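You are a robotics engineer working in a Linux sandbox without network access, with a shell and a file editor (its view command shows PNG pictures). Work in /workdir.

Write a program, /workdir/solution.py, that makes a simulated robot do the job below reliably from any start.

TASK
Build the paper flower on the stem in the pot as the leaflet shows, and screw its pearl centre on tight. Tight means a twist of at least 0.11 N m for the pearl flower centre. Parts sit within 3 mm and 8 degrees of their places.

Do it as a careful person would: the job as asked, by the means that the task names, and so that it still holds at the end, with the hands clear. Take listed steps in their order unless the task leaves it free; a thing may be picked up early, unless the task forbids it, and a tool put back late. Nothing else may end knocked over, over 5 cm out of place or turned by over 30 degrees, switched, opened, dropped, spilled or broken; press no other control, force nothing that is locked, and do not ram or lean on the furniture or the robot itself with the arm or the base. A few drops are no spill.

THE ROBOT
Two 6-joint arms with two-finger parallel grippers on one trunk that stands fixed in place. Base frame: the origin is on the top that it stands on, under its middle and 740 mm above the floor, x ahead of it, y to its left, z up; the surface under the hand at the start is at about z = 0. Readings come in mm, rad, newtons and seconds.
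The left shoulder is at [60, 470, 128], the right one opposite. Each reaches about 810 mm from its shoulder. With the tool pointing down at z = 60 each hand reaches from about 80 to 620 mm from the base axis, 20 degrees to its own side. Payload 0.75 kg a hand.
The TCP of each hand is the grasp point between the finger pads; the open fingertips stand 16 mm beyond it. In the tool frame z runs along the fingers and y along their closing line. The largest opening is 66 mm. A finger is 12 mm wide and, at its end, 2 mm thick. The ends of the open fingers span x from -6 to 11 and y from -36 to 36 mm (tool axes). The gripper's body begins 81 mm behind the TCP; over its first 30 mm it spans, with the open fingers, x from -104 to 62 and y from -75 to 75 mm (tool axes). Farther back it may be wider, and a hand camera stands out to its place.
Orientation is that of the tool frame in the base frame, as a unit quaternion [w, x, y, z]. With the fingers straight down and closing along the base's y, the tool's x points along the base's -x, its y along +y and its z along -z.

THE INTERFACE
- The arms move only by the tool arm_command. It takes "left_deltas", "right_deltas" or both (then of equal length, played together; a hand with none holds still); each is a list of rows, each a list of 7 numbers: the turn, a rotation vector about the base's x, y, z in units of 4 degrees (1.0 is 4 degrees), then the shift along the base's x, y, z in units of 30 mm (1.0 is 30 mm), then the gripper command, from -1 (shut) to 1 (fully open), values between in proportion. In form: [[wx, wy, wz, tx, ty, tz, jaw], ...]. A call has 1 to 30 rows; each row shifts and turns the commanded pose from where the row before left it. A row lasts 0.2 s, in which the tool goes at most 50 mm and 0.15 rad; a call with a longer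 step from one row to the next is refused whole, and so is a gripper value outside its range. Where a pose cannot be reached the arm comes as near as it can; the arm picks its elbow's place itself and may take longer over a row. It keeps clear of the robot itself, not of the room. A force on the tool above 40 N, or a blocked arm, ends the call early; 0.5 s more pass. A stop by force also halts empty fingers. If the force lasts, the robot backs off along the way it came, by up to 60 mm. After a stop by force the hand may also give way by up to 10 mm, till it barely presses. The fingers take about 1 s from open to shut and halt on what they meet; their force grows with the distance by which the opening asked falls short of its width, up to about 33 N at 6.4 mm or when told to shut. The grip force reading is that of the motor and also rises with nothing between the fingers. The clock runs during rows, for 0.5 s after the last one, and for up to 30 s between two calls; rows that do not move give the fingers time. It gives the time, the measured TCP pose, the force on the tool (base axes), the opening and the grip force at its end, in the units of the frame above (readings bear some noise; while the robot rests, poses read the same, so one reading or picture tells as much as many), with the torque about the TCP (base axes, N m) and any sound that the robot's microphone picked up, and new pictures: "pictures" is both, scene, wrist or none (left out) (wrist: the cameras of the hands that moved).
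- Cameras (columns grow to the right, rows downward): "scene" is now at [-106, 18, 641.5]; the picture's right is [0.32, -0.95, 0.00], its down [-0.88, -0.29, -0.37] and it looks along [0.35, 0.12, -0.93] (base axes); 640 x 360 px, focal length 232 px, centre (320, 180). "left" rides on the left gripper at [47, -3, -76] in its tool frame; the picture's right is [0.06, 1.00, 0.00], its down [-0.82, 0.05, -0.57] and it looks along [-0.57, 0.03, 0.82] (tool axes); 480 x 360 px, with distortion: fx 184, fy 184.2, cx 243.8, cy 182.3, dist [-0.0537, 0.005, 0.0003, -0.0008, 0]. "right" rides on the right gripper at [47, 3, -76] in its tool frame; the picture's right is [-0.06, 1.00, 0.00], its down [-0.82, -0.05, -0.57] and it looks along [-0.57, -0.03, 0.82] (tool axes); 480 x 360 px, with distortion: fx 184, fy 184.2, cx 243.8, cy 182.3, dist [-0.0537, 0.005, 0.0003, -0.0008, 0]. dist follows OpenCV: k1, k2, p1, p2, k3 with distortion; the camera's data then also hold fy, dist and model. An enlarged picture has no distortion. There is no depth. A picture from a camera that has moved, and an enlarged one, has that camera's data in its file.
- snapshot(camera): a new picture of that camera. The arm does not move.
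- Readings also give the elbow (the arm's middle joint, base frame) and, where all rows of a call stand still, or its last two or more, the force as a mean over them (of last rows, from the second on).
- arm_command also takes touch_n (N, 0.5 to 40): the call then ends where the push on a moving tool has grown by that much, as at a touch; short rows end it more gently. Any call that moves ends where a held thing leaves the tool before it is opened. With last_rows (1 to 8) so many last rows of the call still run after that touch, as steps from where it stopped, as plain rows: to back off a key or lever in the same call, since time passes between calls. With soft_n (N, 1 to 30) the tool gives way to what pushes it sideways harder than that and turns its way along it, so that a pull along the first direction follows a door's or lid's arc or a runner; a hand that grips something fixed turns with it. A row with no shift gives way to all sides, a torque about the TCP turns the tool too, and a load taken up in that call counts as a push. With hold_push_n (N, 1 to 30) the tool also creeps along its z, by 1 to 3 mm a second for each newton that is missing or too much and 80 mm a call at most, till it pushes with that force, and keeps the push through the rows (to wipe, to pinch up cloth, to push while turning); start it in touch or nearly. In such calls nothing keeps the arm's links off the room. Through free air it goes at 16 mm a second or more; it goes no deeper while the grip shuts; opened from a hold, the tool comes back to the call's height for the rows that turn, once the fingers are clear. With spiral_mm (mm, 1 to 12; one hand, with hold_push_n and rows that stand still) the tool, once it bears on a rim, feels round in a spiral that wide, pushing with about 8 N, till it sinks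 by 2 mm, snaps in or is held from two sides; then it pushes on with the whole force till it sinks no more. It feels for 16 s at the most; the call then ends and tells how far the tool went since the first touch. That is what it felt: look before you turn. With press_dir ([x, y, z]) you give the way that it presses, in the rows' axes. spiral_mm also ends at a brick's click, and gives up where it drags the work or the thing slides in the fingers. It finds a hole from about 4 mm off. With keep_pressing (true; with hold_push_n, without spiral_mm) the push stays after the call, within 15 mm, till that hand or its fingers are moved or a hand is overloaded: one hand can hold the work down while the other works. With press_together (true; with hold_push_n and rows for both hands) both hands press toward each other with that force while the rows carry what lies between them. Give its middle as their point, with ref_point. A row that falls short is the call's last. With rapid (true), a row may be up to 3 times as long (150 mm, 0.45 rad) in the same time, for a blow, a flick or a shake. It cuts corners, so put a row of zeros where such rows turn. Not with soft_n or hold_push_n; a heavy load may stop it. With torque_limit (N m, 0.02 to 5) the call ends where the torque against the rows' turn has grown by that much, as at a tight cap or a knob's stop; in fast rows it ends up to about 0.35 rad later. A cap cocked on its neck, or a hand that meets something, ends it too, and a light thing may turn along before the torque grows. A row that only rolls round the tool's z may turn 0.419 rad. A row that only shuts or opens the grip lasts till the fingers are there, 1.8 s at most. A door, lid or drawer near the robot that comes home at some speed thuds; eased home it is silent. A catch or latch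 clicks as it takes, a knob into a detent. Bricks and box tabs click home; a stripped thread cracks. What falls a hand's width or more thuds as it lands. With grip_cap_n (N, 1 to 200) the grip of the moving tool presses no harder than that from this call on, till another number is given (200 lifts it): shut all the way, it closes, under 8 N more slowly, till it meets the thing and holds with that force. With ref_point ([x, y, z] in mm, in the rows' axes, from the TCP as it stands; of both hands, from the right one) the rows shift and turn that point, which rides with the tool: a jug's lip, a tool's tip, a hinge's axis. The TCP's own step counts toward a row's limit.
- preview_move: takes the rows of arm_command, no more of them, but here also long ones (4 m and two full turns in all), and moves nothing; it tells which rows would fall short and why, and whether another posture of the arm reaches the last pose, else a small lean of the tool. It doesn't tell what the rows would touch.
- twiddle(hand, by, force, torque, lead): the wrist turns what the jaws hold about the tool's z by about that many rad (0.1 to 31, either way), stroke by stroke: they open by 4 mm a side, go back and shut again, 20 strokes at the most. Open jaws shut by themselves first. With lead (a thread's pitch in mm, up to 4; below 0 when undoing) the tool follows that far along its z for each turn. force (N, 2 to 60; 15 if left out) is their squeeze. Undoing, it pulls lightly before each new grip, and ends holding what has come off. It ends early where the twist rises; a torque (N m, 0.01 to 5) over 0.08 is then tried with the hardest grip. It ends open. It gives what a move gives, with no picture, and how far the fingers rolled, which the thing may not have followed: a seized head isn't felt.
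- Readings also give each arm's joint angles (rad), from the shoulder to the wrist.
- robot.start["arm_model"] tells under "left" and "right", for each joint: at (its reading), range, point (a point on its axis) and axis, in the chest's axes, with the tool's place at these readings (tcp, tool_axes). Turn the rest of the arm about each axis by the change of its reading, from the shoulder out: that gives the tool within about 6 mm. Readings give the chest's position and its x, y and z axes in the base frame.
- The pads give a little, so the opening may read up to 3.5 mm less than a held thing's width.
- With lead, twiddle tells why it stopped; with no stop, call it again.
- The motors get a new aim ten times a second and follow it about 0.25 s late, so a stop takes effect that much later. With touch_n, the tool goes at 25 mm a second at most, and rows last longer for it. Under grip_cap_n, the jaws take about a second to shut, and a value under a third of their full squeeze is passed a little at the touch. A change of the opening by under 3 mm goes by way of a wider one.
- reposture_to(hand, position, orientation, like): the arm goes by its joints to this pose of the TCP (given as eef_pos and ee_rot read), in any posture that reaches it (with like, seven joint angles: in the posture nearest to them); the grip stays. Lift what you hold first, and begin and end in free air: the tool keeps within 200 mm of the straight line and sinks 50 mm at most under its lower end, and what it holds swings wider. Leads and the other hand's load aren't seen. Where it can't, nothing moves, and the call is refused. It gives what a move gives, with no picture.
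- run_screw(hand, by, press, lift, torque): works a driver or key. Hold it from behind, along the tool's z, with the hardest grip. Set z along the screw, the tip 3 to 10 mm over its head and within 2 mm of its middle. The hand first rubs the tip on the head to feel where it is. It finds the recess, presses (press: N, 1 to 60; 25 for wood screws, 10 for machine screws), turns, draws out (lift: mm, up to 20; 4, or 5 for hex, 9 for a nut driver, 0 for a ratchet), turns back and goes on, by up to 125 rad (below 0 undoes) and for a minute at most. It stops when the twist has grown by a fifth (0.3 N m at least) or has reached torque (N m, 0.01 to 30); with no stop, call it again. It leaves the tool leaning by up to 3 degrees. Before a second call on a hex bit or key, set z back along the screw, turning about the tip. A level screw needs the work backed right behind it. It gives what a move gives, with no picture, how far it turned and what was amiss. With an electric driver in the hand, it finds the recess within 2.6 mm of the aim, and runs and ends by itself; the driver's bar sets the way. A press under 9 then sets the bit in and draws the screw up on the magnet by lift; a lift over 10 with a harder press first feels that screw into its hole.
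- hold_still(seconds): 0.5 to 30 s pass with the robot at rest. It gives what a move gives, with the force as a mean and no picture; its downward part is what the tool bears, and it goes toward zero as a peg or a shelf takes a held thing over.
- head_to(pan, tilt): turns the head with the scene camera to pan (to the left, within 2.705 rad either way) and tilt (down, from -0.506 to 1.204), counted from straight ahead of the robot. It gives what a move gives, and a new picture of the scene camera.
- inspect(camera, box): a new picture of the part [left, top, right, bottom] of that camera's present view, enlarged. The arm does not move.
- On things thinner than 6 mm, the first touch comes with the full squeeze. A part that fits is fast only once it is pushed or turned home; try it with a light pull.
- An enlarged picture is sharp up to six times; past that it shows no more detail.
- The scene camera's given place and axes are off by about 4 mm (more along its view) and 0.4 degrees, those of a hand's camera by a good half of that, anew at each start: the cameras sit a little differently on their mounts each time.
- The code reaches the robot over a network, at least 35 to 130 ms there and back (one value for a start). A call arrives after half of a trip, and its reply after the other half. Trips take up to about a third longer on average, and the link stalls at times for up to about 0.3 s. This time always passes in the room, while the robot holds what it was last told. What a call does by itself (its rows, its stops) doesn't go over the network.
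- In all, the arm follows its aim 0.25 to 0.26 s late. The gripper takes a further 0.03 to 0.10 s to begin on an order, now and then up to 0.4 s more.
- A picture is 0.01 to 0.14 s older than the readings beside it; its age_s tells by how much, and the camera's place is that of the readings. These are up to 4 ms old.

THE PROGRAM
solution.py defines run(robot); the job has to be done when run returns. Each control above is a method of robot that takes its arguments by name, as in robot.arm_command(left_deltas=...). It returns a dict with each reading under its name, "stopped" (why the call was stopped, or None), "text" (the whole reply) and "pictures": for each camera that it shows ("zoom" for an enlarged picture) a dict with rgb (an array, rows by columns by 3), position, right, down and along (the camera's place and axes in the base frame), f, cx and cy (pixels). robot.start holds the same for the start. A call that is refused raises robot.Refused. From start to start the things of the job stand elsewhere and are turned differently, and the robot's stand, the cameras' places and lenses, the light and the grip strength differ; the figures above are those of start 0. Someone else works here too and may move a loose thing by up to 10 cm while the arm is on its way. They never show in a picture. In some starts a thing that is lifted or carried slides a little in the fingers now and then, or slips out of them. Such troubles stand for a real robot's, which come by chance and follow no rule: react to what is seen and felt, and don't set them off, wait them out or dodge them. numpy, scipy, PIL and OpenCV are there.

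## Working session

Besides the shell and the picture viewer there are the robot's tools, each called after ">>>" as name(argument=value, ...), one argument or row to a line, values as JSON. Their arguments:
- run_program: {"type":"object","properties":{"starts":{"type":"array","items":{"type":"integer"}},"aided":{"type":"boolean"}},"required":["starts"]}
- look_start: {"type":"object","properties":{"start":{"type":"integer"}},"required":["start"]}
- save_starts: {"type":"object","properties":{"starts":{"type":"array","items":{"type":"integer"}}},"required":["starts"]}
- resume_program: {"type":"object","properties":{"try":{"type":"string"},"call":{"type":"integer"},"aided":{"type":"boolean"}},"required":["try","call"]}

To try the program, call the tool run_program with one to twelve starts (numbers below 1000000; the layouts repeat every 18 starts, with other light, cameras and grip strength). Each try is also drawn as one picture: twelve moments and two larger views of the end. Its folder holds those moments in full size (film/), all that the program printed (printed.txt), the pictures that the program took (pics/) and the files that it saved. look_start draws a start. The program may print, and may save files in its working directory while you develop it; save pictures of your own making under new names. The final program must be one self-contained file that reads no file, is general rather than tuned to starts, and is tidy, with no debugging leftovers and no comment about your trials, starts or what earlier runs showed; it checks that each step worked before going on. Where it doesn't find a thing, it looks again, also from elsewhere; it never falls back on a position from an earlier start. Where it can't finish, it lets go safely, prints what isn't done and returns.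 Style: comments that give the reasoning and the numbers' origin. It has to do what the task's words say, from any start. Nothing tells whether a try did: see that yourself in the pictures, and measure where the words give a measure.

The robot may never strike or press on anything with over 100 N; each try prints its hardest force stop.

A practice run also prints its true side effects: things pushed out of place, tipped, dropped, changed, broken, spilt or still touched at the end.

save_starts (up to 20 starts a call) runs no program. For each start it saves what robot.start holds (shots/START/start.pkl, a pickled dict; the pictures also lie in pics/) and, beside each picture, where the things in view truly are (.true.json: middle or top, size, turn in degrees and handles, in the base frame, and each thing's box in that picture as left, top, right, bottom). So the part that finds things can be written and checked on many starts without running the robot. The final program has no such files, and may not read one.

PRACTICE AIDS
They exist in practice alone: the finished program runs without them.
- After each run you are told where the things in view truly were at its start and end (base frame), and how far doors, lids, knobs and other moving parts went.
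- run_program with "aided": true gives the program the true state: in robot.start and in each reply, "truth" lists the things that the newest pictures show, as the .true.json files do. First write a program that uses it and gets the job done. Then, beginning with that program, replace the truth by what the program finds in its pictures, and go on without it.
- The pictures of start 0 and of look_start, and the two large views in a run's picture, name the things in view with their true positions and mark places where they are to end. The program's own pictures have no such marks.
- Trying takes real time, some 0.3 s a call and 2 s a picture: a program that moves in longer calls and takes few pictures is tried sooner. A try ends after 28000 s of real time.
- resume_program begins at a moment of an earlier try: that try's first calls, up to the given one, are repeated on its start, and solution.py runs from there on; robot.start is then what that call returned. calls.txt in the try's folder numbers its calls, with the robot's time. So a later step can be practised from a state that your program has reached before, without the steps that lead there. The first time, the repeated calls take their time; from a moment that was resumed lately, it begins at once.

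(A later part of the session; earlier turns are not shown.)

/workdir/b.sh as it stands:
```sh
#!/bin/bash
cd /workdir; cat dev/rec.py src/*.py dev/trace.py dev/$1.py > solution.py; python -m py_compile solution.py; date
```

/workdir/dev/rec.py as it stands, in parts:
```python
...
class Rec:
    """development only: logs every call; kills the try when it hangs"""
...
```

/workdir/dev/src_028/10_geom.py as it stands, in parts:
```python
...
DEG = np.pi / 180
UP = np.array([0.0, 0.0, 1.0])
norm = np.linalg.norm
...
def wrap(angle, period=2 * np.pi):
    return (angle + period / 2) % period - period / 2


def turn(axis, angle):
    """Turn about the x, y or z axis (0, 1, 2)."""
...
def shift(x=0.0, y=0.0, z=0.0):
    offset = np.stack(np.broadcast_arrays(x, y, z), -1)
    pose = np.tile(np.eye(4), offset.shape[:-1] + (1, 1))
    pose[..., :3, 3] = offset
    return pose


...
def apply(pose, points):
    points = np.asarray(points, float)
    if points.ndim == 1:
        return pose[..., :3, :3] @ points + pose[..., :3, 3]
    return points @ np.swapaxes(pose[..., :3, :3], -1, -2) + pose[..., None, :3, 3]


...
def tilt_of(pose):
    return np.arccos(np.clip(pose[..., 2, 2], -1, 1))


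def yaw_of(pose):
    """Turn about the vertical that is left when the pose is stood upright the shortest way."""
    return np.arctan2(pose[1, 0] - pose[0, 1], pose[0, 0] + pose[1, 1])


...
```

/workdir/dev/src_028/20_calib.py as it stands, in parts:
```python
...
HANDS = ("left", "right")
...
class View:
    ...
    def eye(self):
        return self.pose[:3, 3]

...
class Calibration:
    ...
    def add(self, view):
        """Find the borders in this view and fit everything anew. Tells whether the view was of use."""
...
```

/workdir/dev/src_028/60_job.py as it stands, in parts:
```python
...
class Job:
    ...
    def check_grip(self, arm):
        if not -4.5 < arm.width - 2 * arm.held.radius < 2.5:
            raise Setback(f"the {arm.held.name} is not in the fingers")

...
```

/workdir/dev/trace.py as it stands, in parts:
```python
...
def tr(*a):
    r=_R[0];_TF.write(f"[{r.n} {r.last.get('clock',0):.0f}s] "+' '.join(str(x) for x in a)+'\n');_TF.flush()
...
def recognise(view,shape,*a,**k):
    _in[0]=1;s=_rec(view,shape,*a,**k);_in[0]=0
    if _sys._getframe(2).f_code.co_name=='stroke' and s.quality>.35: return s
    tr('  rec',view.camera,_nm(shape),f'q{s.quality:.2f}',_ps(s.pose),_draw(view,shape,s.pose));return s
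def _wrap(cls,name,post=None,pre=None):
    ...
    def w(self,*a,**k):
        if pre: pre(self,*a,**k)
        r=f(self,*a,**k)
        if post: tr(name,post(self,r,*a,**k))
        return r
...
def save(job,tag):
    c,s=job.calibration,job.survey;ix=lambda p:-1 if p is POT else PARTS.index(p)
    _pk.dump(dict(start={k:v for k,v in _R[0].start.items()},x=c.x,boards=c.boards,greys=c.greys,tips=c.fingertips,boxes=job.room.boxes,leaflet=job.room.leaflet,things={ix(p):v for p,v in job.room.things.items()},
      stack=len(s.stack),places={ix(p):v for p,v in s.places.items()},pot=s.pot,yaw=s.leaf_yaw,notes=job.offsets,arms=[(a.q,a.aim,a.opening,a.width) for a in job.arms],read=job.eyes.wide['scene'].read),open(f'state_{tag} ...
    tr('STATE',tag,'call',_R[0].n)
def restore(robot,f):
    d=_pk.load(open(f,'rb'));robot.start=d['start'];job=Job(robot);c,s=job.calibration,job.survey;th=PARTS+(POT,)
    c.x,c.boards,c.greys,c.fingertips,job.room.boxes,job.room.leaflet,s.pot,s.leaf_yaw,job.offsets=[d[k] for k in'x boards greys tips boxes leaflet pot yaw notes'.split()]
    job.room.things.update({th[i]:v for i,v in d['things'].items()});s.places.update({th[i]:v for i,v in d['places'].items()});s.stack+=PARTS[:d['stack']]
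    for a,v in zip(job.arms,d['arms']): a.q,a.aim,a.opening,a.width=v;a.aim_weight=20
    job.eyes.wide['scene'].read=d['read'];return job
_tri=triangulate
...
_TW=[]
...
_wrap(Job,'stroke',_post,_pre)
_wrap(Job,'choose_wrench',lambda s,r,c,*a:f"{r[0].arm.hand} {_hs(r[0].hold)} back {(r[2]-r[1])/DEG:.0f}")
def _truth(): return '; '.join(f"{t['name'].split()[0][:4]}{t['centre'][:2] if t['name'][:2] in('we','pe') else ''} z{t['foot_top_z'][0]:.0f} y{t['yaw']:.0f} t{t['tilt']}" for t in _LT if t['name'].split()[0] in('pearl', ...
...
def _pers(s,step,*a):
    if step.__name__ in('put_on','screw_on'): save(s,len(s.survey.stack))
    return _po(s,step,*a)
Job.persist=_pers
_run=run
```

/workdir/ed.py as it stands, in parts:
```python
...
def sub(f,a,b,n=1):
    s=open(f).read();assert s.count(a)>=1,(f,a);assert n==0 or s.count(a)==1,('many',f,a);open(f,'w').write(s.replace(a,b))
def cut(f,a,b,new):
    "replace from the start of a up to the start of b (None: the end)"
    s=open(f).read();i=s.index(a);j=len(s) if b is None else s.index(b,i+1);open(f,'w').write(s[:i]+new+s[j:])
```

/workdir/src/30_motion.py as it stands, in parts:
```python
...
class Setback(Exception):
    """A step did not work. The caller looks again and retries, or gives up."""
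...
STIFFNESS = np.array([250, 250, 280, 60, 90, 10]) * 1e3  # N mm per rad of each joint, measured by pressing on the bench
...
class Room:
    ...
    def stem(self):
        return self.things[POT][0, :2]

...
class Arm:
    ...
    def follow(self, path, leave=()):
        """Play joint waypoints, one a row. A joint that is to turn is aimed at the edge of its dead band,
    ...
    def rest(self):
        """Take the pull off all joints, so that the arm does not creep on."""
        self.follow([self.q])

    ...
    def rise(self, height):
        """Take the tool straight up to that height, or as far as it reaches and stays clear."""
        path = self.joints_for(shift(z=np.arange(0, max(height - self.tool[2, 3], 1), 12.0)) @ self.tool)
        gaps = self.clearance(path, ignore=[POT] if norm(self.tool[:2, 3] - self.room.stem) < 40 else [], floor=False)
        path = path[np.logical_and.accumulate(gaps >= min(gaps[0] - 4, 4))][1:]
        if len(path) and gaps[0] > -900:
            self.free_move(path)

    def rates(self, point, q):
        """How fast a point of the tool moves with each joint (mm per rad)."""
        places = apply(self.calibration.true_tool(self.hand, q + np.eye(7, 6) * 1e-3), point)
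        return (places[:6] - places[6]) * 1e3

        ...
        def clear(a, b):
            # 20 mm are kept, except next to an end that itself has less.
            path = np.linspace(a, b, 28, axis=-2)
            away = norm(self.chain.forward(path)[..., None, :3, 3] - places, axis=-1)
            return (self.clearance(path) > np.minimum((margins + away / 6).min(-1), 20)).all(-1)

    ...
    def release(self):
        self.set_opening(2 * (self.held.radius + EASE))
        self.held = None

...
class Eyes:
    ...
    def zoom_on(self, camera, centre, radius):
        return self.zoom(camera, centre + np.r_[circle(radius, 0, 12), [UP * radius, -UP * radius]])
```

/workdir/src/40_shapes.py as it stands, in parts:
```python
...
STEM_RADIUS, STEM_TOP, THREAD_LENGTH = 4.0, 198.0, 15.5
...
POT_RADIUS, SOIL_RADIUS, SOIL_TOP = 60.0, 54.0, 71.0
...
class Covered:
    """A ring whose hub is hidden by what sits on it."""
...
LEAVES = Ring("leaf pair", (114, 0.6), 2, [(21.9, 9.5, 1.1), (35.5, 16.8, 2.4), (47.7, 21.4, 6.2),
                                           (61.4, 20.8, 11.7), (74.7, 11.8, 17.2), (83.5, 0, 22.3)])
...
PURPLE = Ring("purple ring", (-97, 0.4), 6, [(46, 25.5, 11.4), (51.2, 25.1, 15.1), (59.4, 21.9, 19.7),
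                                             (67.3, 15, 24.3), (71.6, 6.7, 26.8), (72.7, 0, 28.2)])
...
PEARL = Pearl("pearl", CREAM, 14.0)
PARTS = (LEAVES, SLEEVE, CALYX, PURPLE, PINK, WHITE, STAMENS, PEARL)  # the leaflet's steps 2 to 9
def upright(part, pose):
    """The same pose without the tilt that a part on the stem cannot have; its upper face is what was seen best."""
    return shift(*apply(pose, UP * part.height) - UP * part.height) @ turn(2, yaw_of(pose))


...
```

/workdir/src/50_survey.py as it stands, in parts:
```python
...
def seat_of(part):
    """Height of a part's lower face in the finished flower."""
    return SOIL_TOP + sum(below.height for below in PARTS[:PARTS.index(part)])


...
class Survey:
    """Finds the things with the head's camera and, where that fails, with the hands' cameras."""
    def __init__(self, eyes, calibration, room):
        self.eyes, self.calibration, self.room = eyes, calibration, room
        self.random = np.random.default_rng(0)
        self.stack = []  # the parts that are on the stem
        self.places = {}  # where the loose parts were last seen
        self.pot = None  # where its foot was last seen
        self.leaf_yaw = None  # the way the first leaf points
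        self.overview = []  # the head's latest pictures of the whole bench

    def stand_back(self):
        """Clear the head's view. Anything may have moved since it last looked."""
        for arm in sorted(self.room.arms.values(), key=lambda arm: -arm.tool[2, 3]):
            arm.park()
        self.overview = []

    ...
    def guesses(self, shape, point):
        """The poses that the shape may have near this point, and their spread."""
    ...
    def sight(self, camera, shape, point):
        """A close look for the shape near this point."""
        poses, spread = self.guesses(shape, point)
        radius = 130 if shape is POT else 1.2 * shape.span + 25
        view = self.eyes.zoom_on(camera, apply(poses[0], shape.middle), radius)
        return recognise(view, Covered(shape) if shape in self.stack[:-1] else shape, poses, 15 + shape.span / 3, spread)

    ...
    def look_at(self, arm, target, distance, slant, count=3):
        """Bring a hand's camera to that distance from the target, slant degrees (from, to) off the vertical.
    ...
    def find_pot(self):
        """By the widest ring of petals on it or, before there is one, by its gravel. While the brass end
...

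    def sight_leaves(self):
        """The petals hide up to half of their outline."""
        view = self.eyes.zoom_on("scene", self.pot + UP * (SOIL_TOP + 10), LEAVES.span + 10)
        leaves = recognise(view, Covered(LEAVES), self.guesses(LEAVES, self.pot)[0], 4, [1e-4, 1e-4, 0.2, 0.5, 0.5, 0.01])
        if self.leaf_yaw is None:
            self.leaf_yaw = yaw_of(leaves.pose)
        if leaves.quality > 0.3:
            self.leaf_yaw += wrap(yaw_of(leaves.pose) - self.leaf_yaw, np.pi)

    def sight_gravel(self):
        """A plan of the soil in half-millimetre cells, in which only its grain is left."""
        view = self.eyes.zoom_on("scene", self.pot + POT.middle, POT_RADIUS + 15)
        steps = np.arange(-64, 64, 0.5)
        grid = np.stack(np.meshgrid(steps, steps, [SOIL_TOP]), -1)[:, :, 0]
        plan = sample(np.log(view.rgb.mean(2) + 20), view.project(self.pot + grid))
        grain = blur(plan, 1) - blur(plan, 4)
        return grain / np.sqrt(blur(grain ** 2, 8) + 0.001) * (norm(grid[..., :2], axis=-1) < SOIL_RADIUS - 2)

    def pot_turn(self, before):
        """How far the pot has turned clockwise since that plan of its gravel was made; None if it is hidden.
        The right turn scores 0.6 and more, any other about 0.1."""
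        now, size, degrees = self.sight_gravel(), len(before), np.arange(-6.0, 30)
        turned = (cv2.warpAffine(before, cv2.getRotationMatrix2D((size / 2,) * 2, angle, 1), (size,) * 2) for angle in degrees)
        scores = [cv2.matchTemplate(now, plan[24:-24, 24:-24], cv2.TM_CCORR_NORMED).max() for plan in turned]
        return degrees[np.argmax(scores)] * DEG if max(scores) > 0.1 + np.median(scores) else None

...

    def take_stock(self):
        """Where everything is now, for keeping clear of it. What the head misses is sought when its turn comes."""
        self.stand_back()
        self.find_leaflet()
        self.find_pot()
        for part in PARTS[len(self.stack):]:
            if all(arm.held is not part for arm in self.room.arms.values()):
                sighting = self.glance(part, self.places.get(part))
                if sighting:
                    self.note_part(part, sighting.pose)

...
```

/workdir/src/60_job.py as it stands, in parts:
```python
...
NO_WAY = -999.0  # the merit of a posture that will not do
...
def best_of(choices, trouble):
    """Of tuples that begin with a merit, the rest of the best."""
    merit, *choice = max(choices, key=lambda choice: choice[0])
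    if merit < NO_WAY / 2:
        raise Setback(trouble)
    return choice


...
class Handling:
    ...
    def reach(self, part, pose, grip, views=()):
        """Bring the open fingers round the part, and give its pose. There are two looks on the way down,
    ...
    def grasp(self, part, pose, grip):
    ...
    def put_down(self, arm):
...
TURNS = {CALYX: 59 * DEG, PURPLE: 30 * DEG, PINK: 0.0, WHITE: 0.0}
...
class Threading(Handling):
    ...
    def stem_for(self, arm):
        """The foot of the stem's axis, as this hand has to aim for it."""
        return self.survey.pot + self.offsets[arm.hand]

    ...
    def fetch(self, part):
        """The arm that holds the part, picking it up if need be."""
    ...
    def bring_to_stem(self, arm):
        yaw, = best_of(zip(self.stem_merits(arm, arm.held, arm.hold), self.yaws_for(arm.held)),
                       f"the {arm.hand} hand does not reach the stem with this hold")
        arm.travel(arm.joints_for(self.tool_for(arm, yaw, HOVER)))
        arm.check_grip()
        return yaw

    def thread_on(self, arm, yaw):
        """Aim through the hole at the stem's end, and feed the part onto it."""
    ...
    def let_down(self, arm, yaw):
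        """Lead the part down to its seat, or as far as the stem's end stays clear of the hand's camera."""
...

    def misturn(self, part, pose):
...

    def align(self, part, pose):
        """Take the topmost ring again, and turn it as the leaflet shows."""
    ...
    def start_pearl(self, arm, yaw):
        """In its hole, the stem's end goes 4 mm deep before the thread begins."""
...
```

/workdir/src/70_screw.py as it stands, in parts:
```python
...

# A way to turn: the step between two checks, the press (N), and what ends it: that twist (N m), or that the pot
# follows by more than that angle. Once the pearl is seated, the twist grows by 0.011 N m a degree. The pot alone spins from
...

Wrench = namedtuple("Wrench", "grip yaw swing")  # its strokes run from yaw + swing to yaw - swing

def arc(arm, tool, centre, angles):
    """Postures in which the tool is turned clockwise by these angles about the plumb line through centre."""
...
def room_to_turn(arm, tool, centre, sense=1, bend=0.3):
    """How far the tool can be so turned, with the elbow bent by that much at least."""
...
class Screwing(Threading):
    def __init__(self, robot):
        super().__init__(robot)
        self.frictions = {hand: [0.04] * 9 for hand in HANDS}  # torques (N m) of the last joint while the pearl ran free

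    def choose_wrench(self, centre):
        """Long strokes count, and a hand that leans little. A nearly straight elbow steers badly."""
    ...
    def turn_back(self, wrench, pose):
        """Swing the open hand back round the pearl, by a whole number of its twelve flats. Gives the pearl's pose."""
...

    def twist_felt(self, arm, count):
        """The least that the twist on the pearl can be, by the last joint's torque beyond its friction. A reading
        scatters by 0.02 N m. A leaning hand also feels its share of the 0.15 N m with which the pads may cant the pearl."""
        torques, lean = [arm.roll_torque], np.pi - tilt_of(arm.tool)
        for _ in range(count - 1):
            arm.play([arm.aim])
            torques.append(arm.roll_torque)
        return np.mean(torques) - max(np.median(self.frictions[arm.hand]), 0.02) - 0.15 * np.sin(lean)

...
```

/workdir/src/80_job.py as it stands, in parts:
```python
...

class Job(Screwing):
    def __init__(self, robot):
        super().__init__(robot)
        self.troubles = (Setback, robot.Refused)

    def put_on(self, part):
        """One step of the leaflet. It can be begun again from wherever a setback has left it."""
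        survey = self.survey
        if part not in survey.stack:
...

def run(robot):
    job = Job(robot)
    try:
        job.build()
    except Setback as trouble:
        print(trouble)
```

```bash
cd /workdir && for d in runs/031_start7 runs/031_start9; do grep -B4 "STATE [1-8]" $d/trace.txt | grep -E "rec|STATE" | cut -c1-110; done; sed -n '/STATE 1/,/choose_grip sleeve/p' runs/031_start7/trace.txt | cut -c1-170
```

```text
[105 0s]   rec scene pot q0.65 [201.7  22.8   0.2] ax[0.2 0. ] tilt 0.2 yaw 10.1 o021
[106 0s]   rec scene Thread q0.97 [202.6  22.8  -0. ] ax[-0. -0.] tilt 0.0 yaw 0.0 o022
[107 0s]   rec scene Covered q1.00 [202.6  22.7  71. ] ax[0. 0.] tilt 0.0 yaw 112.3 o023
[108 0s]   rec scene leaf pair q0.79 [202.3  23.   70.2] ax[0.1 0. ] tilt 0.1 yaw 112.3 o024
[108 0s] STATE 1 call 108
[181 0s]   rec scene pot q0.61 [201.6  22.8   0.3] ax[0.2 0. ] tilt 0.2 yaw 9.5 o038
[182 0s]   rec scene Thread q0.97 [202.6  22.8  -0. ] ax[-0. -0.] tilt 0.0 yaw 0.0 o039
[183 0s]   rec scene Covered q1.00 [202.6  22.7  71. ] ax[0. 0.] tilt 0.0 yaw 112.4 o040
[184 0s]   rec scene sleeve q0.59 [202.2  22.4  82.9] ax[-0.1  0.1] tilt 0.1 yaw -106.0 o041
[184 0s] STATE 2 call 184
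[248 0s]   rec scene calyx q0.81 [201.8  22.9 127.7] ax[0.2 0.2] tilt 0.3 yaw 26.4 o065
[249 0s]   rec scene Thread q0.97 [202.6  22.7  -0. ] ax[-0. -0.] tilt 0.0 yaw 0.0 o066
[250 0s]   rec scene Covered q0.95 [202.6  22.8  71. ] ax[ 0. -0.] tilt 0.0 yaw 112.4 o067
[251 0s]   rec scene calyx q0.80 [201.8  23.  127.8] ax[0.2 0.2] tilt 0.3 yaw 26.4 o068
[251 0s] STATE 3 call 251
[313 0s]   rec scene purple ring q0.89 [202.1  23.  138.6] ax[0.2 0.1] tilt 0.2 yaw 22.2 o085
[314 0s]   rec scene Thread q0.92 [202.4  22.8  -0. ] ax[-0. -0.] tilt 0.0 yaw 0.0 o086
[315 0s]   rec scene Covered q0.49 [203.   22.7  71. ] ax[ 0. -0.] tilt 0.0 yaw 112.3 o087
[316 0s]   rec scene purple ring q0.87 [202.1  23.1 138.6] ax[0.1 0.1] tilt 0.2 yaw 22.2 o088
[316 0s] STATE 4 call 316
[374 0s]   rec scene Covered q0.60 [202.4  22.9 137.8] ax[0.2 0.1] tilt 0.2 yaw 21.1 o105
[375 0s]   rec scene Thread q0.97 [202.4  22.8  -0. ] ax[-0. -0.] tilt 0.0 yaw 0.0 o106
[376 0s]   rec scene Covered q0.48 [203.   22.7  71. ] ax[ 0. -0.] tilt 0.0 yaw 112.2 o107
[377 0s]   rec scene pink ring q0.89 [201.3  22.  152.3] ax[-0.  -0.1] tilt 0.1 yaw 51.7 o108
[377 0s] STATE 5 call 377
[414 0s]   rec scene Covered q0.65 [202.4  22.9 137.7] ax[0.2 0.1] tilt 0.3 yaw 21.0 o117
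[415 0s]   rec scene Thread q0.97 [202.5  22.7  -0. ] ax[-0. -0.] tilt 0.0 yaw 0.0 o118
[416 0s]   rec scene Covered q0.49 [203.   22.7  71. ] ax[ 0. -0.] tilt 0.0 yaw 112.2 o119
[417 0s]   rec scene white ring q0.86 [201.5  22.1 163.7] ax[0.  0.1] tilt 0.1 yaw 39.5 o120
[417 0s] STATE 6 call 417
[469 0s]   rec scene Covered q0.66 [202.4  22.9 137.7] ax[0.2 0.1] tilt 0.3 yaw 21.0 o130
[470 0s]   rec scene Covered q0.49 [202.9  22.8  71. ] ax[ 0. -0.] tilt 0.0 yaw 112.2 o131
[471 0s]   rec scene stamen ring q0.77 [201.6  22.7 176.4] ax[0.1 0. ] tilt 0.1 yaw 30.6 o132
[471 0s] STATE 7 call 471
[106 0s]   rec scene pot q0.72 [383.3   7.4   0.6] ax[ 0.3 -0.1] tilt 0.3 yaw -7.8 o021
[107 0s]   rec scene Thread q0.90 [385.2   7.2  -0. ] ax[-0. -0.] tilt 0.0 yaw 0.0 o022
[108 0s]   rec scene Covered q0.94 [384.3   7.6  71. ] ax[ 0. -0.] tilt 0.0 yaw 157.2 o023
[109 0s]   rec scene leaf pair q0.77 [384.6   8.   70.5] ax[ 0.4 -0.1] tilt 0.4 yaw 157.3 o024
[109 0s] STATE 1 call 109
[146 0s]   rec scene pot q0.66 [383.2   7.5   0.7] ax[ 0.3 -0.1] tilt 0.3 yaw -8.1 o033
[147 0s]   rec scene Thread q0.92 [385.2   7.2  -0. ] ax[-0. -0.] tilt 0.0 yaw 0.0 o034
[148 0s]   rec scene Covered q0.86 [384.4   7.2  71. ] ax[ 0. -0.] tilt 0.0 yaw 157.0 o035
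[149 0s]   rec scene sleeve q0.58 [383.1   6.8  83.1] ax[-0.   0.6] tilt 0.6 yaw 84.9 o036
[149 0s] STATE 2 call 149
[188 0s]   rec scene calyx q0.77 [384.    7.2 128.4] ax[0.1 0. ] tilt 0.1 yaw 71.9 o045
[189 0s]   rec scene Thread q0.92 [385.3   7.2  -0. ] ax[-0. -0.] tilt 0.0 yaw 0.0 o046
[190 0s]   rec scene Covered q0.71 [384.1   6.7  71. ] ax[ 0. -0.] tilt 0.0 yaw 156.5 o047
[191 0s]   rec scene calyx q0.76 [384.    7.4 128.4] ax[0.1 0. ] tilt 0.1 yaw -0.1 o048
[191 0s] STATE 3 call 191
[248 0s]   rec scene purple ring q0.87 [384.1   7.7 139.9] ax[ 0.2 -0. ] tilt 0.2 yaw 9.2 o065
[249 0s]   rec scene Thread q0.50 [384.8   7.6  -0. ] ax[-0. -0.] tilt 0.0 yaw -0.0 o066
[250 0s]   rec scene Covered q0.51 [385.9  10.1  71. ] ax[0. 0.] tilt 0.0 yaw 160.7 o067
[251 0s]   rec scene purple ring q0.89 [384.    7.7 140. ] ax[ 0.1 -0. ] tilt 0.1 yaw 9.2 o068
[251 0s] STATE 4 call 251
[319 0s]   rec scene Covered q0.69 [384.6   7.8 139. ] ax[ 0.2 -0.1] tilt 0.2 yaw 9.2 o090
[320 0s]   rec scene Thread q0.68 [384.9   7.2  -0. ] ax[-0. -0.] tilt 0.0 yaw -0.0 o091
[321 0s]   rec scene Covered q0.50 [385.2   9.1  71. ] ax[0. 0.] tilt 0.0 yaw 159.3 o092
[322 0s]   rec scene pink ring q0.90 [383.6   7.4 152.8] ax[-0.1 -0.2] tilt 0.2 yaw 41.8 o093
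[322 0s] STATE 5 call 322
[370 0s]   rec scene Covered q0.75 [384.5   7.7 138.9] ax[ 0.2 -0.1] tilt 0.2 yaw 9.2 o102
[371 0s]   rec scene Thread q0.78 [385.    7.2  -0. ] ax[-0. -0.] tilt 0.0 yaw -0.0 o103
[372 0s]   rec scene Covered q0.50 [385.2   9.1  71. ] ax[0. 0.] tilt 0.0 yaw 159.3 o104
[373 0s]   rec scene white ring q0.89 [383.    6.7 164.8] ax[-0.1  0.2] tilt 0.2 yaw 15.4 o105
[373 0s] STATE 6 call 373
[426 0s]   rec scene Covered q0.73 [384.5   7.7 138.9] ax[ 0.2 -0.1] tilt 0.3 yaw 9.2 o114
[427 0s]   rec scene Covered q0.50 [385.1   9.4  71. ] ax[ 0. -0.] tilt 0.0 yaw 159.7 o115
[428 0s]   rec scene stamen ring q0.76 [383.1   7.4 176.3] ax[0.2 0.1] tilt 0.3 yaw 16.3 o116
[428 0s] STATE 7 call 428
[108 0s] STATE 1 call 108
[109 0s]   rec scene sleeve q1.00 [401.5  67.5   6.1] ax[ 6.4 56.9] tilt 90.4 yaw 6.8 o025
[111 0s]   rec left sleeve q1.00 [398.4  67.    9.3] ax[ 5.8 57. ] tilt 91.5 yaw 6.1 o026
[111 0s]   fit 2 left sleeve q0.99 [398.5  67.2  10.1] ax[ 5.8 57. ] tilt 89.6 yaw -4.6 o027
[113 169s] glide left to [401.  106.7  40.5] miss [ 0.5  0.5 -0.7] F[2.3, -2.6, -1.9]
[114 0s]   rec left sleeve q1.00 [398.6  67.1   9.7] ax[ 5.9 57. ] tilt 91.1 yaw -3.1 o028
[114 0s]   fit 3 left sleeve q0.99 [398.5  67.3  10. ] ax[ 5.7 57. ] tilt 89.6 yaw 6.4 o029
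[116 172s] glide left to [402.5 106.6  18.6] miss [-0.5  1.2  1.8] F[2.8, -1.7, -1.5]
[118 174s] feed True -0.5,1.2,-190/0 1.0,-0.8,-189/2 -1.0,1.0,-193/0
[119 175s] settle miss [-0.2  0.1 -0.8]
[119 175s] feed True -0.2,0.1,-193/0
[119 175s] settle miss [-0.2  0.1 -0.8]
[120 176s] set_opening 0 -> 18.5 33.1N
[120 176s] grasp [30.6  0.2 26.4] lean -59.7 side -0.6 spin -78.6 w18.5
[125 191s] glide left to [375.  165.4  55.7] miss [-0.2  0.1 -0.8] F[5.8, -1.8, -1.7]
[133 198s] feed False -0.1,0.2,-153/0 1.4,-0.2,-155/3 0.6,-0.2,-158/3 0.2,-0.0,-159/2 -0.8,0.9,-160/4 -0.8,0.6,-160/3 -0.5,-0.4,-160/4 0.1,-0.7,-160/3 0.5,-0.3,-161/0
[134 200s] set_opening 32.0 -> 32.5 0.0N
[137 0s]   rec scene sleeve q1.00 [368.1 155.8   6.8] ax[-1.9 -0.5] tilt 2.0 yaw 10.9 o030
[137 0s] choose_grip sleeve left [-10.6   0.   42.9] lean 26.0 side 0.0 spin -6.0
```

```bash
cd /workdir && cat > /tmp/e.py <<'E'
from ed import *
f='src/50_survey.py'
cut(f,'''    def sight_leaves(self):''','''    def sight_gravel''','''    def sight_leaves(self):
        """Once petals hide half of their outline, that is up to 4 degrees off. From then on, the gravel tells
        how far the pot has turned since they showed in full."""
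        view = self.eyes.zoom_on("scene", self.pot + UP * (SOIL_TOP + 10), LEAVES.span + 10)
        leaves = recognise(view, Covered(LEAVES), self.guesses(LEAVES, self.pot)[0], 4, [1e-4, 1e-4, 0.2, 0.5, 0.5, 0.01])
        if leaves.quality > 0.3:
            self.leaf_yaw += wrap(yaw_of(leaves.pose) - self.leaf_yaw, np.pi)
        if PURPLE not in self.stack:
            self.uncovered = self.leaf_yaw, self.sight_gravel()
        else:
            yaw, gravel = self.uncovered
            self.leaf_yaw = yaw - self.pot_turn(gravel, yaw - self.leaf_yaw)

''')
cut(f,'''    def pot_turn(self''','''    def take_stock''','''    def pot_turn(self, before, guess):
        """How far the pot has turned clockwise since that plan of its gravel was made; the guess, if it is hidden.
        The right turn scores up to 0.9, any other about 0.1."""
        now, size, degrees = self.sight_gravel(), len(before), round(guess / DEG) + np.arange(-20.0, 21)
        turned = (cv2.warpAffine(before, cv2.getRotationMatrix2D((size / 2,) * 2, angle, 1), (size,) * 2) for angle in degrees)
        scores = [cv2.matchTemplate(now, plan[24:-24, 24:-24], cv2.TM_CCORR_NORMED).max() for plan in turned]
        return degrees[np.argmax(scores)] * DEG if max(scores) > 0.1 + np.median(scores) else guess

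    def sight_topmost(self, camera):
        """The pose of the part that was put on last, if it shows in its place. One that hangs too high seems to
        stand off the stem by about as much; the pearl does so by 7 mm before it is screwed down."""
        part = self.stack[-1]
        sighting = self.sight(camera, part, self.pot)
        leeway = 5 + 7 * (part is PEARL) + 3 * (camera in HANDS)
        return sighting.pose if sighting.quality > 0.42 and norm((sighting.pose[:3, 3] - self.pot)[:2]) < leeway else None

    def check_stack(self):
        """The same, by the head or else by a hand. If the part is not in its place, it counts as loose again."""
        try:
            self.find_pot()
            pose = self.sight_topmost("scene")
            for arm in self.room.arms.values():
                if pose is None and self.look_at(arm, self.pot + UP * seat_of(self.stack[-1]), 260, (20, 50)):
                    pose = self.sight_topmost(arm.hand)
                    self.stand_back()
            if pose is None:
                raise Setback(f"the {self.stack[-1].name} is not in its place on the stem")
        except Setback:
            self.stack.pop()
            raise
        return pose

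''')
sub(f,'''        self.leaf_yaw = None  # the way the first leaf points
''','''        self.leaf_yaw = 0.0  # the way the first leaf points
        self.uncovered = None  # that yaw and a plan of the gravel, from before the petals hid the leaves
''')
f='src/70_screw.py'
cut(f,'''# A way to turn''','''Wrench = ''','''# Once the pearl is seated, the twist grows by 0.011 N m a degree. Two things tell that it is past TIGHT: the torque of
# the last joint, or that the pot turns along. Left alone the pot does so from 0.14 N m on; pressed down with 7 N,
# from 0.25. From about 0.3 N m on the pads ride over the pearl's corners, so turning any harder gains nothing.
TIGHT = 0.11
PITCH = 1.25  # the thread is M8

# A way to turn: the step between two checks, the longest stroke, the press (N),
# and the twist (N m) and the turn of the pot at either of which it ends.
Way = namedtuple("Way", "step longest press twist follow")
RUN_DOWN = Way(10 * DEG, 360 * DEG, 3.0, 0.02, 2.5 * DEG)
TIGHTEN = Way(4 * DEG, 28 * DEG, 7.0, TIGHT + 0.02, 3.5 * DEG)

''')
sub(f,'''        self.frictions = {hand: [0.04] * 9 for hand in HANDS}  # torques (N m) of the last joint while the pearl ran free
''','''        # Torques (N m) of the last joint while the pearl ran free; at first, the usual ones with a wide scatter.
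        self.frictions = {hand: [-0.02, 0.04, 0.1] * 2 for hand in HANDS}
''')
cut(f,'''    def twist_felt''',None,'''    def least_twist(self, arm, torques):
        """The least that the twist on the pearl can have been at these torques of the last joint:
        their mean beyond its friction, less three standard errors. No single reading counts for more than 0.3 N m."""
        free = self.frictions[arm.hand]
        return np.minimum(torques - np.median(free), 0.3).mean() - 3 * np.std(free) / np.sqrt(len(torques))

    def stroke_path(self, arm, angle, way):
        """Waypoints, two to a step, that bear down on the held pearl and turn it clockwise by that angle."""
        point, tool = arm.hold[:3, 3], arm.tool
        angles = np.linspace(0, angle, 2 * int(angle / way.step + 0.9) + 1)
        if norm(point[:2]) < 2 and tilt_of(tool) > 176 * DEG:  # the last joint alone does it
            path = arm.q + np.outer(angles, np.eye(6)[5]) * arm.chain.sense
        else:
            path = arc(arm, tool, apply(tool, point), angles)
        return path - np.array([arm.rates(point, q)[:, 2] for q in path]) * way.press / STIFFNESS

    @staticmethod
    def drive(arm, path):
        if arm.follow(path)["stopped"]:
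            raise Setback("the hand was stopped while it turned the pearl")
        arm.check_grip()

    def drive_to_stop(self, arm, path, way):
        """Go step by step, feeling the twist and watching the pot. Tells whether the pearl resisted."""
        self.drive(arm, path[:1])
        gravel, pot_turns, torques = self.survey.sight_gravel(), [0.0], []
        for step in path[1:].reshape(-1, 2, 6):
            self.drive(arm, step)
            torques.append(arm.roll_torque)
            pot_turns.append(self.survey.pot_turn(gravel, pot_turns[-1]))
            counts = range(1 if way is RUN_DOWN else 2, min(len(torques), 5) + 1)
            if (pot_turns[-1] - min(pot_turns[-5:]) > way.follow
                    or any(self.least_twist(arm, torques[-count:]) > way.twist for count in counts)):
                return True
        if way is RUN_DOWN:
            self.frictions[arm.hand] += torques
        return False

    def screw_on(self):
        """Run the pearl down its six turns of thread, then tighten it with a fresh grip."""
        centre = self.survey.pot + UP * (seat_of(PEARL) + 7)
        wrench, way = self.choose_wrench(centre), RUN_DOWN
        arm = wrench.grip.arm
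        pose = upright(PEARL, self.reach(PEARL, shift(*centre + self.offsets[arm.hand]) @ turn(2, wrench.yaw), wrench.grip))
        for _ in range(60):
            pose = self.turn_back(wrench, pose)
            self.grasp(PEARL, pose, wrench.grip)
            angle = min(wrench.swing + wrap(yaw_of(pose) - wrench.yaw), way.longest)
            path, resisted = self.stroke_path(arm, angle, way), False
            gap = pose[2, 3] - self.stem_for(arm)[2] - seat_of(PEARL)
            if way is RUN_DOWN and gap - PITCH * angle / (2 * np.pi) > 1.5:  # the camera errs by a millimetre at most
                self.drive(arm, path)
            else:
                resisted = self.drive_to_stop(arm, path, way)
            pose = pose @ turn(2, yaw_of(arm.tool @ arm.hold) - yaw_of(pose))
            if way is TIGHTEN:
                arm.rest()  # or the open fingers would sink onto the stamens
            arm.release()
            if resisted and way is TIGHTEN:
                return
            way = TIGHTEN if resisted else RUN_DOWN
        raise Setback("the pearl does not get tight")
''')
f='src/60_job.py'
sub(f,"key=lambda choice: choice[0])","key=lambda choice: choice[0], default=[NO_WAY])")
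f='src/80_job.py'
cut(f,'''class Job''',None,'''MISTURN = 4.5 * DEG  # of the 8 degrees allowed; the rest is for the camera's error and the drag of tightening
ATTEMPTS = 7


class Job(Screwing):
    def __init__(self, robot):
        super().__init__(robot)
        self.troubles = (Setback, robot.Refused, np.linalg.LinAlgError)
        self.tight = False

    def put_on(self, part):
        """One step of the leaflet. It can be begun again from wherever a setback has left it."""
        survey = self.survey
        if part not in survey.stack:
            arm = self.fetch(part)
            yaw = self.bring_to_stem(arm)
            if part is PEARL:
                self.start_pearl(arm, yaw)
                survey.stack.append(part)
                angle = room_to_turn(arm, arm.tool, (arm.tool @ arm.hold)[:3, 3])
                self.drive(arm, self.stroke_path(arm, angle, RUN_DOWN))  # the thread takes hold before the fingers let go
            else:
                self.thread_on(arm, yaw)
                survey.stack.append(part)
                self.let_down(arm, yaw)
        self.withdraw()
        pose = survey.check_stack()
        for _ in range(2):
            if part in TURNS and abs(self.misturn(part, pose)) > MISTURN:
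                self.align(part, pose)
                self.withdraw()
                pose = survey.check_stack()
        if part is PEARL and not self.tight:
            self.screw_on()
            self.tight = True
            self.withdraw()
            survey.check_stack()

    def withdraw(self):
        """Let go of all but a part that is being carried, and clear the head's view."""
        for arm in self.arms:
            if arm.held and (arm.held in self.survey.stack or not arm.grips):
                arm.rest()
                arm.release()
            arm.rise(STEM_TOP + 70)
        self.survey.stand_back()

    def empty_hands(self):
        self.withdraw()
        for arm in self.arms:
            if arm.held:
                self.put_down(arm)
                self.survey.stand_back()

    def persist(self, step, *arguments):
        """After a setback, look at everything anew and try again; every second time with a fresh grip."""
        for attempt in range(ATTEMPTS):
            try:
                if attempt:
                    self.withdraw()
                    if self.survey.pot is not None:
                        self.survey.take_stock()
                    if attempt % 2 == 0:
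                        self.empty_hands()
                return step(*arguments)
            except self.troubles as trouble:
                print(f"Setback: {trouble}.")
        raise Setback(f"{ATTEMPTS} attempts have failed")

    def build(self):
        self.persist(self.survey.calibrate)
        self.persist(self.survey.take_stock)
        for part in PARTS:
            self.persist(self.put_on, part)

    def give_up(self):
        for part in PARTS[len(self.survey.stack):]:
            print(f"Not done: the {part.name} is not on the stem.")
        if not self.tight:
            print("Not done: the pearl is not screwed tight.")
        for _ in range(3):
            try:
                return self.empty_hands()
            except self.troubles as trouble:
                print(f"The hands are not clear yet: {trouble}.")


def run(robot):
    job = Job(robot)
    try:
        job.build()
        print("Done: all eight parts are on the stem, and the pearl is tight.")
    except Setback as trouble:
        print(f"Giving up: {trouble}.")
        job.give_up()
''')
f='dev/trace.py'
cut(f,"_TW=[]","_wrap(Job,'choose_wrench'",'''_TW=[];_CP=[]
_pt=Survey.pot_turn
def _ptw(s,b,g):
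    v=_pt(s,b,g);t={t['name'].split()[0]:t['yaw'] for t in _LT};arm=[a for a in s.room.arms.values() if a.held is PEARL and PEARL in s.stack]
    if not arm: tr('  pot_turn',round(v/DEG,1),'guess',round(g/DEG,1));return v
    arm=arm[0];_CP.append((arm.tool@arm.hold)[:3,3])
    _TW.append('%.0f'%(100*arm.roll_torque)+('<%d>'%round(v/DEG) if v else '')+('r%d'%((t['pearl']-t['weighted'])%360) if 'pearl' in t and 'weighted' in t and (v or arm.roll_torque>.1) else ''))
    return v
Survey.pot_turn=_ptw
def _pre(s,arm,*a,**k): _TW.clear();_CP[:]=[(arm.tool@arm.hold)[:3,3]]
def _post(s,r,arm,path,w):
    c=np.array(_CP)-_CP[0];f=s.frictions[arm.hand]
    return f"{arm.hand} p{w.press} {r} tot {_tot[0]:.0f} lo{c.min(0)} hi{c.max(0)} fr {np.median(f):.3f}/{np.std(f):.3f} w{arm.width} "+' '.join(_TW[-12:])
_wrap(Job,'drive_to_stop',_post,_pre)
_tot=[0]
def _sp2(s,arm,an,w): _tot[0]+=an/DEG
_wrap(Job,'stroke_path',None,_sp2)
''')
sub(f,"if step.__name__ in('put_on','screw_on'): save","if step.__name__=='put_on': save")
sub(f,"Job.persist=_pers","Job.persist=_pers\n_wrap(Job,'screw_on',None,lambda s:save(s,8))\n_wrap(Job,'misturn',lambda s,r,p,*a:f'{p.name} {r/DEG:.1f}')")
sub(f,"notes=job.offsets,","notes=job.offsets,unc=s.uncovered,")
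sub(f,"job.eyes.wide['scene'].read=d['read'];","job.eyes.wide['scene'].read=d['read'];s.uncovered=d.get('unc') or (s.leaf_yaw,s.sight_gravel());")
open('dev/res.py','w').write('''def run(robot):
    robot=_R[0]=Rec(robot,2500);job=restore(robot,STATE)
    job.survey.take_stock()
    for part in PARTS[min(len(job.survey.stack),7):UPTO]: job.persist(job.put_on,part)
''')
E
./py /tmp/e.py && cat > dev/al.py <<'E'
_ld=Job.let_down;_done=set()
def _ld2(s,arm,yaw):
    if arm.held in TURNS and arm.held not in _done: _done.add(arm.held);yaw+=9*DEG*(-1)**len(_done)
    _ld(s,arm,yaw)
Job.let_down=_ld2
def run(robot):
    robot=_R[0]=Rec(robot,3600);_run(robot)
E
./b.sh al
```

```text
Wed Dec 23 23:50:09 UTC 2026
```

>>> run_program(
  starts=[13,8],
  aided=true,
)

```text
start 13: the program crashed; ended at 412 s after 280 calls; force stops 0; side effects: none; picture: runs/032_start13/film.png
truly, at the start (base frame, mm): weighted flower pot middle [240.0, 1.0, 99.0], turned 150.0 degrees; green paper leaf pair middle [420.0, -270.0, 18.0], turned 81.0 degrees; green stem sleeve middle [163.0, 143.0, 10.0], turned -90.0 degrees; teal paper calyx middle [99.0, -205.0, 6.0], turned 174.0 degrees; large purple petal ring middle [367.0, 355.0, 21.0], turned -85.0 degrees; pink petal ring middle [208.0, 284.0, 18.0], turned -111.0 degrees; small white petal ring middle [315.0, -253.0, 13.0], turned -68.0 degrees; yellow stamen ring middle [407.0, 13.0, 6.0], turned 91.0 degrees; pearl flower centre middle [196.0, -366.0, 17.0], turned 93.0 degrees; leaf board middle [343.0, -235.0, 3.0], turned -90.0 degrees; petal board middle [343.0, 265.0, 3.0], turned -90.0 degrees; flower leaflet middle [621.0, 3.0, 133.0], turned -93.0 degrees
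truly, at the end (base frame, mm): weighted flower pot middle [240.0, 1.0, 99.0], turned 150.0 degrees; green paper leaf pair middle [241.0, 1.0, 82.0], turned -12.0 degrees; green stem sleeve middle [240.0, 1.0, 105.0], turned -12.0 degrees; teal paper calyx middle [244.0, 3.0, 133.0], turned 43.0 degrees; large purple petal ring middle [239.0, 1.0, 154.0], turned 88.0 degrees; pink petal ring middle [208.0, 284.0, 18.0], turned -111.0 degrees; small white petal ring middle [315.0, -253.0, 13.0], turned -68.0 degrees; yellow stamen ring middle [407.0, 13.0, 6.0], turned 91.0 degrees; pearl flower centre middle [196.0, -366.0, 17.0], turned 93.0 degrees; orange t-shirt middle [297.0, 537.0, 40.0], its own corners (two of the hem, then the upper outer ends) [[378.0, 557.0, 11.0], [298.0, 570.0, 6.0], [224.0, 604.0, 6.0], [329.0, 459.0, 11.0]], the middle of its top edge [217.0, 499.0, 16.0], 19% lying open; t-shirt tray middle [383.0, 543.0, 23.0], turned -90.0 degrees; blue t-shirt middle [467.0, 549.0, 34.0], its own corners (two of the hem, then the upper outer ends) [[514.0, 572.0, 6.0], [501.0, 512.0, 5.0], [479.0, 470.0, 5.0], [436.0, 579.0, 5.0]], the middle of its top edge [480.0, 493.0, 33.0], 19% lying open; petal board middle [343.0, 265.0, 3.0], turned -90.0 degrees; leaf board middle [343.0, -235.0, 3.0], turned -90.0 degrees
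Setback: the sleeve is not where it was.
Traceback (most recent call last):
  File "solution.py", line 2141, in run
    robot=_R[0]=Rec(robot,3600);_run(robot)
                                ~~~~^^^^^^^
  File "solution.py", line 2014, in run
    job.build()
    ~~~~~~~~~^^
  File "solution.py", line 1997, in build
    self.persist(self.put_on, part)
    ~~~~~~~~~~~~^^^^^^^^^^^^^^^^^^^
  File "solution.py", line 2130, in _pers
    return _po(s,step,*a)
  File "solution.py", line 1988, in persist
    return step(*arguments)
  File "solution.py", line 1950, in put_on
    pose = survey.check_stack()
  File "solution.py", line 1488, in check_stack
    self.find_pot()
    ~~~~~~~~~~~~~^^
  File "solution.py", line 1445, in find_pot
    self.sight_leaves()
    ~~~~~~~~~~~~~~~~~^^
  File "solution.py", line 1458, in sight_leaves
    self.leaf_yaw = yaw - self.pot_turn(gravel, yaw - self.leaf_yaw)
                          ~~~~~~~~~~~~~^^^^^^^^^^^^^^^^^^^^^^^^^^^^^
  File "solution.py", line 2105, in _ptw
    v=_pt(s,b,g);t={t['name'].split()[0]:t['yaw'] for t in _LT};arm=[a for a in s.room.arms.values() if a.held is PEARL and PEARL in s.stack]
                                         ~^^^^^^^
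KeyError: 'yaw'

start 8: the program crashed; ended at 380 s after 271 calls; force stops 0; side effects: none; picture: runs/032_start8/film.png
truly, at the start (base frame, mm): weighted flower pot middle [371.0, -6.0, 99.0], turned 41.0 degrees; green paper leaf pair middle [447.0, -328.0, 18.0], turned -156.0 degrees; green stem sleeve middle [148.0, 44.0, 23.0], turned 166.0 degrees; teal paper calyx middle [290.0, -414.0, 9.0], turned -13.0 degrees; large purple petal ring middle [380.0, 274.0, 21.0], turned 14.0 degrees; pink petal ring middle [52.0, 125.0, 12.0], turned -89.0 degrees; small white petal ring middle [194.0, -51.0, 7.0], turned -87.0 degrees; yellow stamen ring middle [250.0, 316.0, 12.0], turned -147.0 degrees; pearl flower centre middle [63.0, -244.0, 12.0], turned -178.0 degrees; leaf board middle [318.0, -266.0, 3.0], turned -88.0 degrees; petal board middle [350.0, 253.0, 3.0], turned -89.0 degrees; flower leaflet middle [627.0, -6.0, 133.0], turned -88.0 degrees
truly, at the end (base frame, mm): weighted flower pot middle [371.0, -6.0, 99.0], turned 41.0 degrees; green paper leaf pair middle [371.0, -6.0, 82.0], turned 105.0 degrees; green stem sleeve middle [371.0, -5.0, 105.0], turned 156.0 degrees; teal paper calyx middle [369.0, -2.0, 133.0], turned 128.0 degrees; large purple petal ring middle [371.0, -6.0, 154.0], turned 145.0 degrees; pink petal ring middle [52.0, 125.0, 12.0], turned -89.0 degrees; small white petal ring middle [194.0, -51.0, 7.0], turned -87.0 degrees; yellow stamen ring middle [250.0, 316.0, 12.0], turned -147.0 degrees; pearl flower centre middle [63.0, -244.0, 12.0], turned -178.0 degrees; orange t-shirt middle [297.0, 537.0, 40.0], its own corners (two of the hem, then the upper outer ends) [[378.0, 557.0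, 11.0], [298.0, 570.0, 6.0], [224.0, 604.0, 6.0], [329.0, 459.0, 11.0]], the middle of its top edge [217.0, 499.0, 16.0], 19% lying open; t-shirt tray middle [383.0, 543.0, 23.0], turned -90.0 degrees; blue t-shirt middle [467.0, 549.0, 34.0], its own corners (two of the hem, then the upper outer ends) [[514.0, 572.0, 6.0], [501.0, 512.0, 5.0], [479.0, 470.0, 5.0], [436.0, 579.0, 5.0]], the middle of its top edge [480.0, 493.0, 33.0], 19% lying open; leaf board middle [318.0, -266.0, 3.0], turned -88.0 degrees; petal board middle [350.0, 253.0, 3.0], turned -89.0 degrees
Traceback (most recent call last):
  File "solution.py", line 2141, in run
    robot=_R[0]=Rec(robot,3600);_run(robot)
                                ~~~~^^^^^^^
  File "solution.py", line 2014, in run
    job.build()
    ~~~~~~~~~^^
  File "solution.py", line 1997, in build
    self.persist(self.put_on, part)
    ~~~~~~~~~~~~^^^^^^^^^^^^^^^^^^^
  File "solution.py", line 2130, in _pers
    return _po(s,step,*a)
  File "solution.py", line 1988, in persist
    return step(*arguments)
  File "solution.py", line 1950, in put_on
    pose = survey.check_stack()
  File "solution.py", line 1488, in check_stack
    self.find_pot()
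    ~~~~~~~~~~~~~^^
  File "solution.py", line 1445, in find_pot
    self.sight_leaves()
    ~~~~~~~~~~~~~~~~~^^
  File "solution.py", line 1458, in sight_leaves
    self.leaf_yaw = yaw - self.pot_turn(gravel, yaw - self.leaf_yaw)
                          ~~~~~~~~~~~~~^^^^^^^^^^^^^^^^^^^^^^^^^^^^^
  File "solution.py", line 2105, in _ptw
    v=_pt(s,b,g);t={t['name'].split()[0]:t['yaw'] for t in _LT};arm=[a for a in s.room.arms.values() if a.held is PEARL and PEARL in s.stack]
                                         ~^^^^^^^
KeyError: 'yaw'
```

```bash
cd /workdir && sed -i "s/t\['name'\].split()\[0\]:t\['yaw'\] for/t['name'].split()[0]:t.get('yaw') for/" dev/trace.py; for d in runs/032_*; do sed -n '/misturn calyx/,/STATE 3/p' $d/trace.txt | cut -c1-170; done; sed -n '/STATE 1/,/choose_grip sleeve/p' runs/032_start13/trace.txt | cut -c1-150
```

```text
[235 0s] misturn calyx -4.1
[235 0s] misturn calyx -4.1
[235 0s] STATE 3 call 235
[203 0s] misturn calyx -9.2
[203 0s] misturn calyx -9.2
[205 0s]   rec right calyx q0.75 [375.5  -4.8 127.6] ax[-1.6 -0. ] tilt 1.6 yaw 47.0 o049
[205 0s]   fit 1 right calyx q0.75 [375.5  -4.8 127.6] ax[-1.9 -0.1] tilt 1.9 yaw 47.0 o050
[207 300s] glide right to [373.8 -14.1 167.8] miss [1.  0.6 0.7] F[-4.5, -5.5, -5.1]
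[208 0s]   rec right calyx q0.66 [375.3  -5.  127.3] ax[-1.9 -0.9] tilt 2.1 yaw 47.0 o051
[208 0s]   fit 2 right calyx q0.71 [375.4  -5.  127.4] ax[-2.2 -0.7] tilt 2.3 yaw 47.0 o052
[210 304s] glide right to [373.6 -14.4 145.5] miss [ 1.1 -1.6  2.2] F[2.2, 2.0, -0.3]
[211 305s] feed True 1.4,-1.5,-63/0 -0.1,-0.1,-66/0
[211 305s] settle miss [-0.1 -0.1 -0.1]
[211 305s] feed True -0.1,-0.1,-66/0
[211 305s] settle miss [-0.1 -0.1 -0.1]
[212 306s] set_opening 0 -> 22.9 25.2N
[212 306s] grasp [ 0.4 -0.1 20.4] lean 26.9 side 1.4 spin 144.3 w22.9
[214 308s] glide right to [375.4 -14.6 148. ] miss [ 0.7  0.  -1.3] F[-3.1, -2.2, -1.9]
[215 310s] set_opening 36.0 -> 35.9 0.1N
[217 313s] glide right to [375.4 -14.6 246. ] miss [-1.  -0.3 -1. ] F[5.6, 7.0, 3.5]
[220 0s]   rec scene calyx q0.75 [375.7  -4.7 127.6] ax[-0.1  0.1] tilt 0.1 yaw 56.0 o053
[221 0s]   rec scene Thread q0.93 [375.5  -4.8  -0. ] ax[-0. -0.] tilt 0.0 yaw 0.0 o054
[222 0s]   rec scene Covered q0.98 [375.1  -5.2  71. ] ax[ 0. -0.] tilt 0.0 yaw 105.3 o055
[224 0s]   rec scene calyx q0.75 [375.3  -4.8 128. ] ax[-0.1  0.1] tilt 0.1 yaw 56.0 o056
[224 0s] misturn calyx -0.3
[224 0s] STATE 3 call 224
[100 0s] STATE 1 call 100
[101 0s]   rec scene sleeve q0.86 [143.1 147.3   3.5] ax[57.3 -0.8] tilt 89.3 yaw 4.0 o025
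[103 0s]   rec left sleeve q0.00 [176.1 134.7   4.1] ax[-57.3   0.8] tilt 90.7 yaw 174.4 o026
[103 0s]   fit 2 left sleeve q0.00 [176.1 134.7   4.1] ax[-57.3   0.8] tilt 90.7 yaw 174.4 o027
[103 0s] SETBACK the sleeve is not where it was
[107 0s]   rec scene pot q0.63 [239.8   3.    0.1] ax[0.1 0.1] tilt 0.1 yaw -4.0 o028
[108 0s]   rec scene Thread q0.90 [240.    3.2  -0. ] ax[-0. -0.] tilt 0.0 yaw -0.0 o029
[109 0s]   rec scene Covered q0.96 [240.1   3.3  71. ] ax[0. 0.] tilt 0.0 yaw 167.9 o030
[111 0s]   rec scene sleeve q0.19 [157.7 148.6   2.3] ax[26.9 -5.3] tilt 28.6 yaw 3.7 o031
[116 0s]   rec scene sleeve q1.00 [ 97.2 172.9   6.4] ax[-39.7  41.3] tilt 89.8 yaw -7.0 o032
[117 0s]   rec scene calyx q0.97 [ 103.7 -204.7   -1.1] ax[-0.4 -0.6] tilt 0.7 yaw 30.4 o033
[118 0s]   rec scene purple ring q0.95 [368.1 358.8   5.2] ax[-0.3 -0.9] tilt 1.0 yaw 35.1 o034
[119 0s]   rec scene pink ring q0.96 [208.3 287.8   4.5] ax[-0.4 -0.4] tilt 0.5 yaw 9.1 o035
[120 0s]   rec scene white ring q1.00 [ 316.  -249.9    4.9] ax[-0.3  0.5] tilt 0.6 yaw 4.4 o036
[121 0s]   rec scene stamen ring q0.97 [407.5  16.1   1.3] ax[ 1.2 -0.1] tilt 1.2 yaw 16.5 o037
[122 0s]   rec scene pearl q0.88 [ 199.7 -361.1    6.3] ax[-16.1 -14.1] tilt 21.9 yaw 9.2 o038
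[123 0s]   rec scene sleeve q1.00 [ 97.3 172.7   6.6] ax[-39.3  41.7] tilt 91.3 yaw 12.4 o039
[126 0s]   rec left sleeve q1.00 [ 96.8 171.5   8.6] ax[-39.6  41.4] tilt 90.9 yaw 13.6 o040
[126 0s]   fit 2 left sleeve q0.99 [ 96.8 171.6   8.7] ax[-39.6  41.4] tilt 90.0 yaw 19.6 o041
[128 196s] glide left to [ 70.  200.8  39. ] miss [ 1.3 -0.1 -0.7] F[-2.6, -2.8, -1.4]
[129 0s]   rec left sleeve q1.00 [ 96.9 171.4   9.1] ax[-39.7  41.3] tilt 90.3 yaw 19.3 o042
[129 0s]   fit 3 left sleeve q1.00 [ 96.8 171.5   9.2] ax[-39.6  41.4] tilt 90.1 yaw 11.3 o043
[131 200s] glide left to [ 69.2 199.8  17.4] miss [ 1.3 -0.6  0.1] F[-2.2, -2.5, -1.2]
[131 200s] feed True 1.3,-0.6,-193/0
[132 200s] settle miss [ 0.5  0.2 -0.5]
[132 200s] feed True 0.5,0.2,-194/0
[132 200s] settle miss [ 0.5  0.2 -0.5]
[133 202s] set_opening 0 -> 18.7 24.7N
[133 202s] grasp [30.3  0.3 26.1] lean -60.4 side -0.7 spin -120.4 w18.7
[137 215s] glide left to [294.  166.7  55.2] miss [ 0.2  1.3 -1.6] F[-0.9, 1.2, -1.6]
[146 224s] feed False 0.2,1.4,-155/0 0.7,-0.0,-157/0 -0.1,0.1,-158/2 -0.7,0.3,-161/1 -0.3,0.2,-162/2 1.1,-1.4,-162/5 1.7,-1.7,-162/3 0.7,-0.1,-162/1 0
[147 226s] set_opening 32.0 -> 32.8 0.1N
[150 0s]   rec scene sleeve q0.98 [289.5 161.    6.4] ax[-1.  -0.2] tilt 1.0 yaw -12.8 o044
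[150 0s] choose_grip sleeve left [-10.6   0.   42.9] lean 26.0 side 0.0 spin 0.0
```

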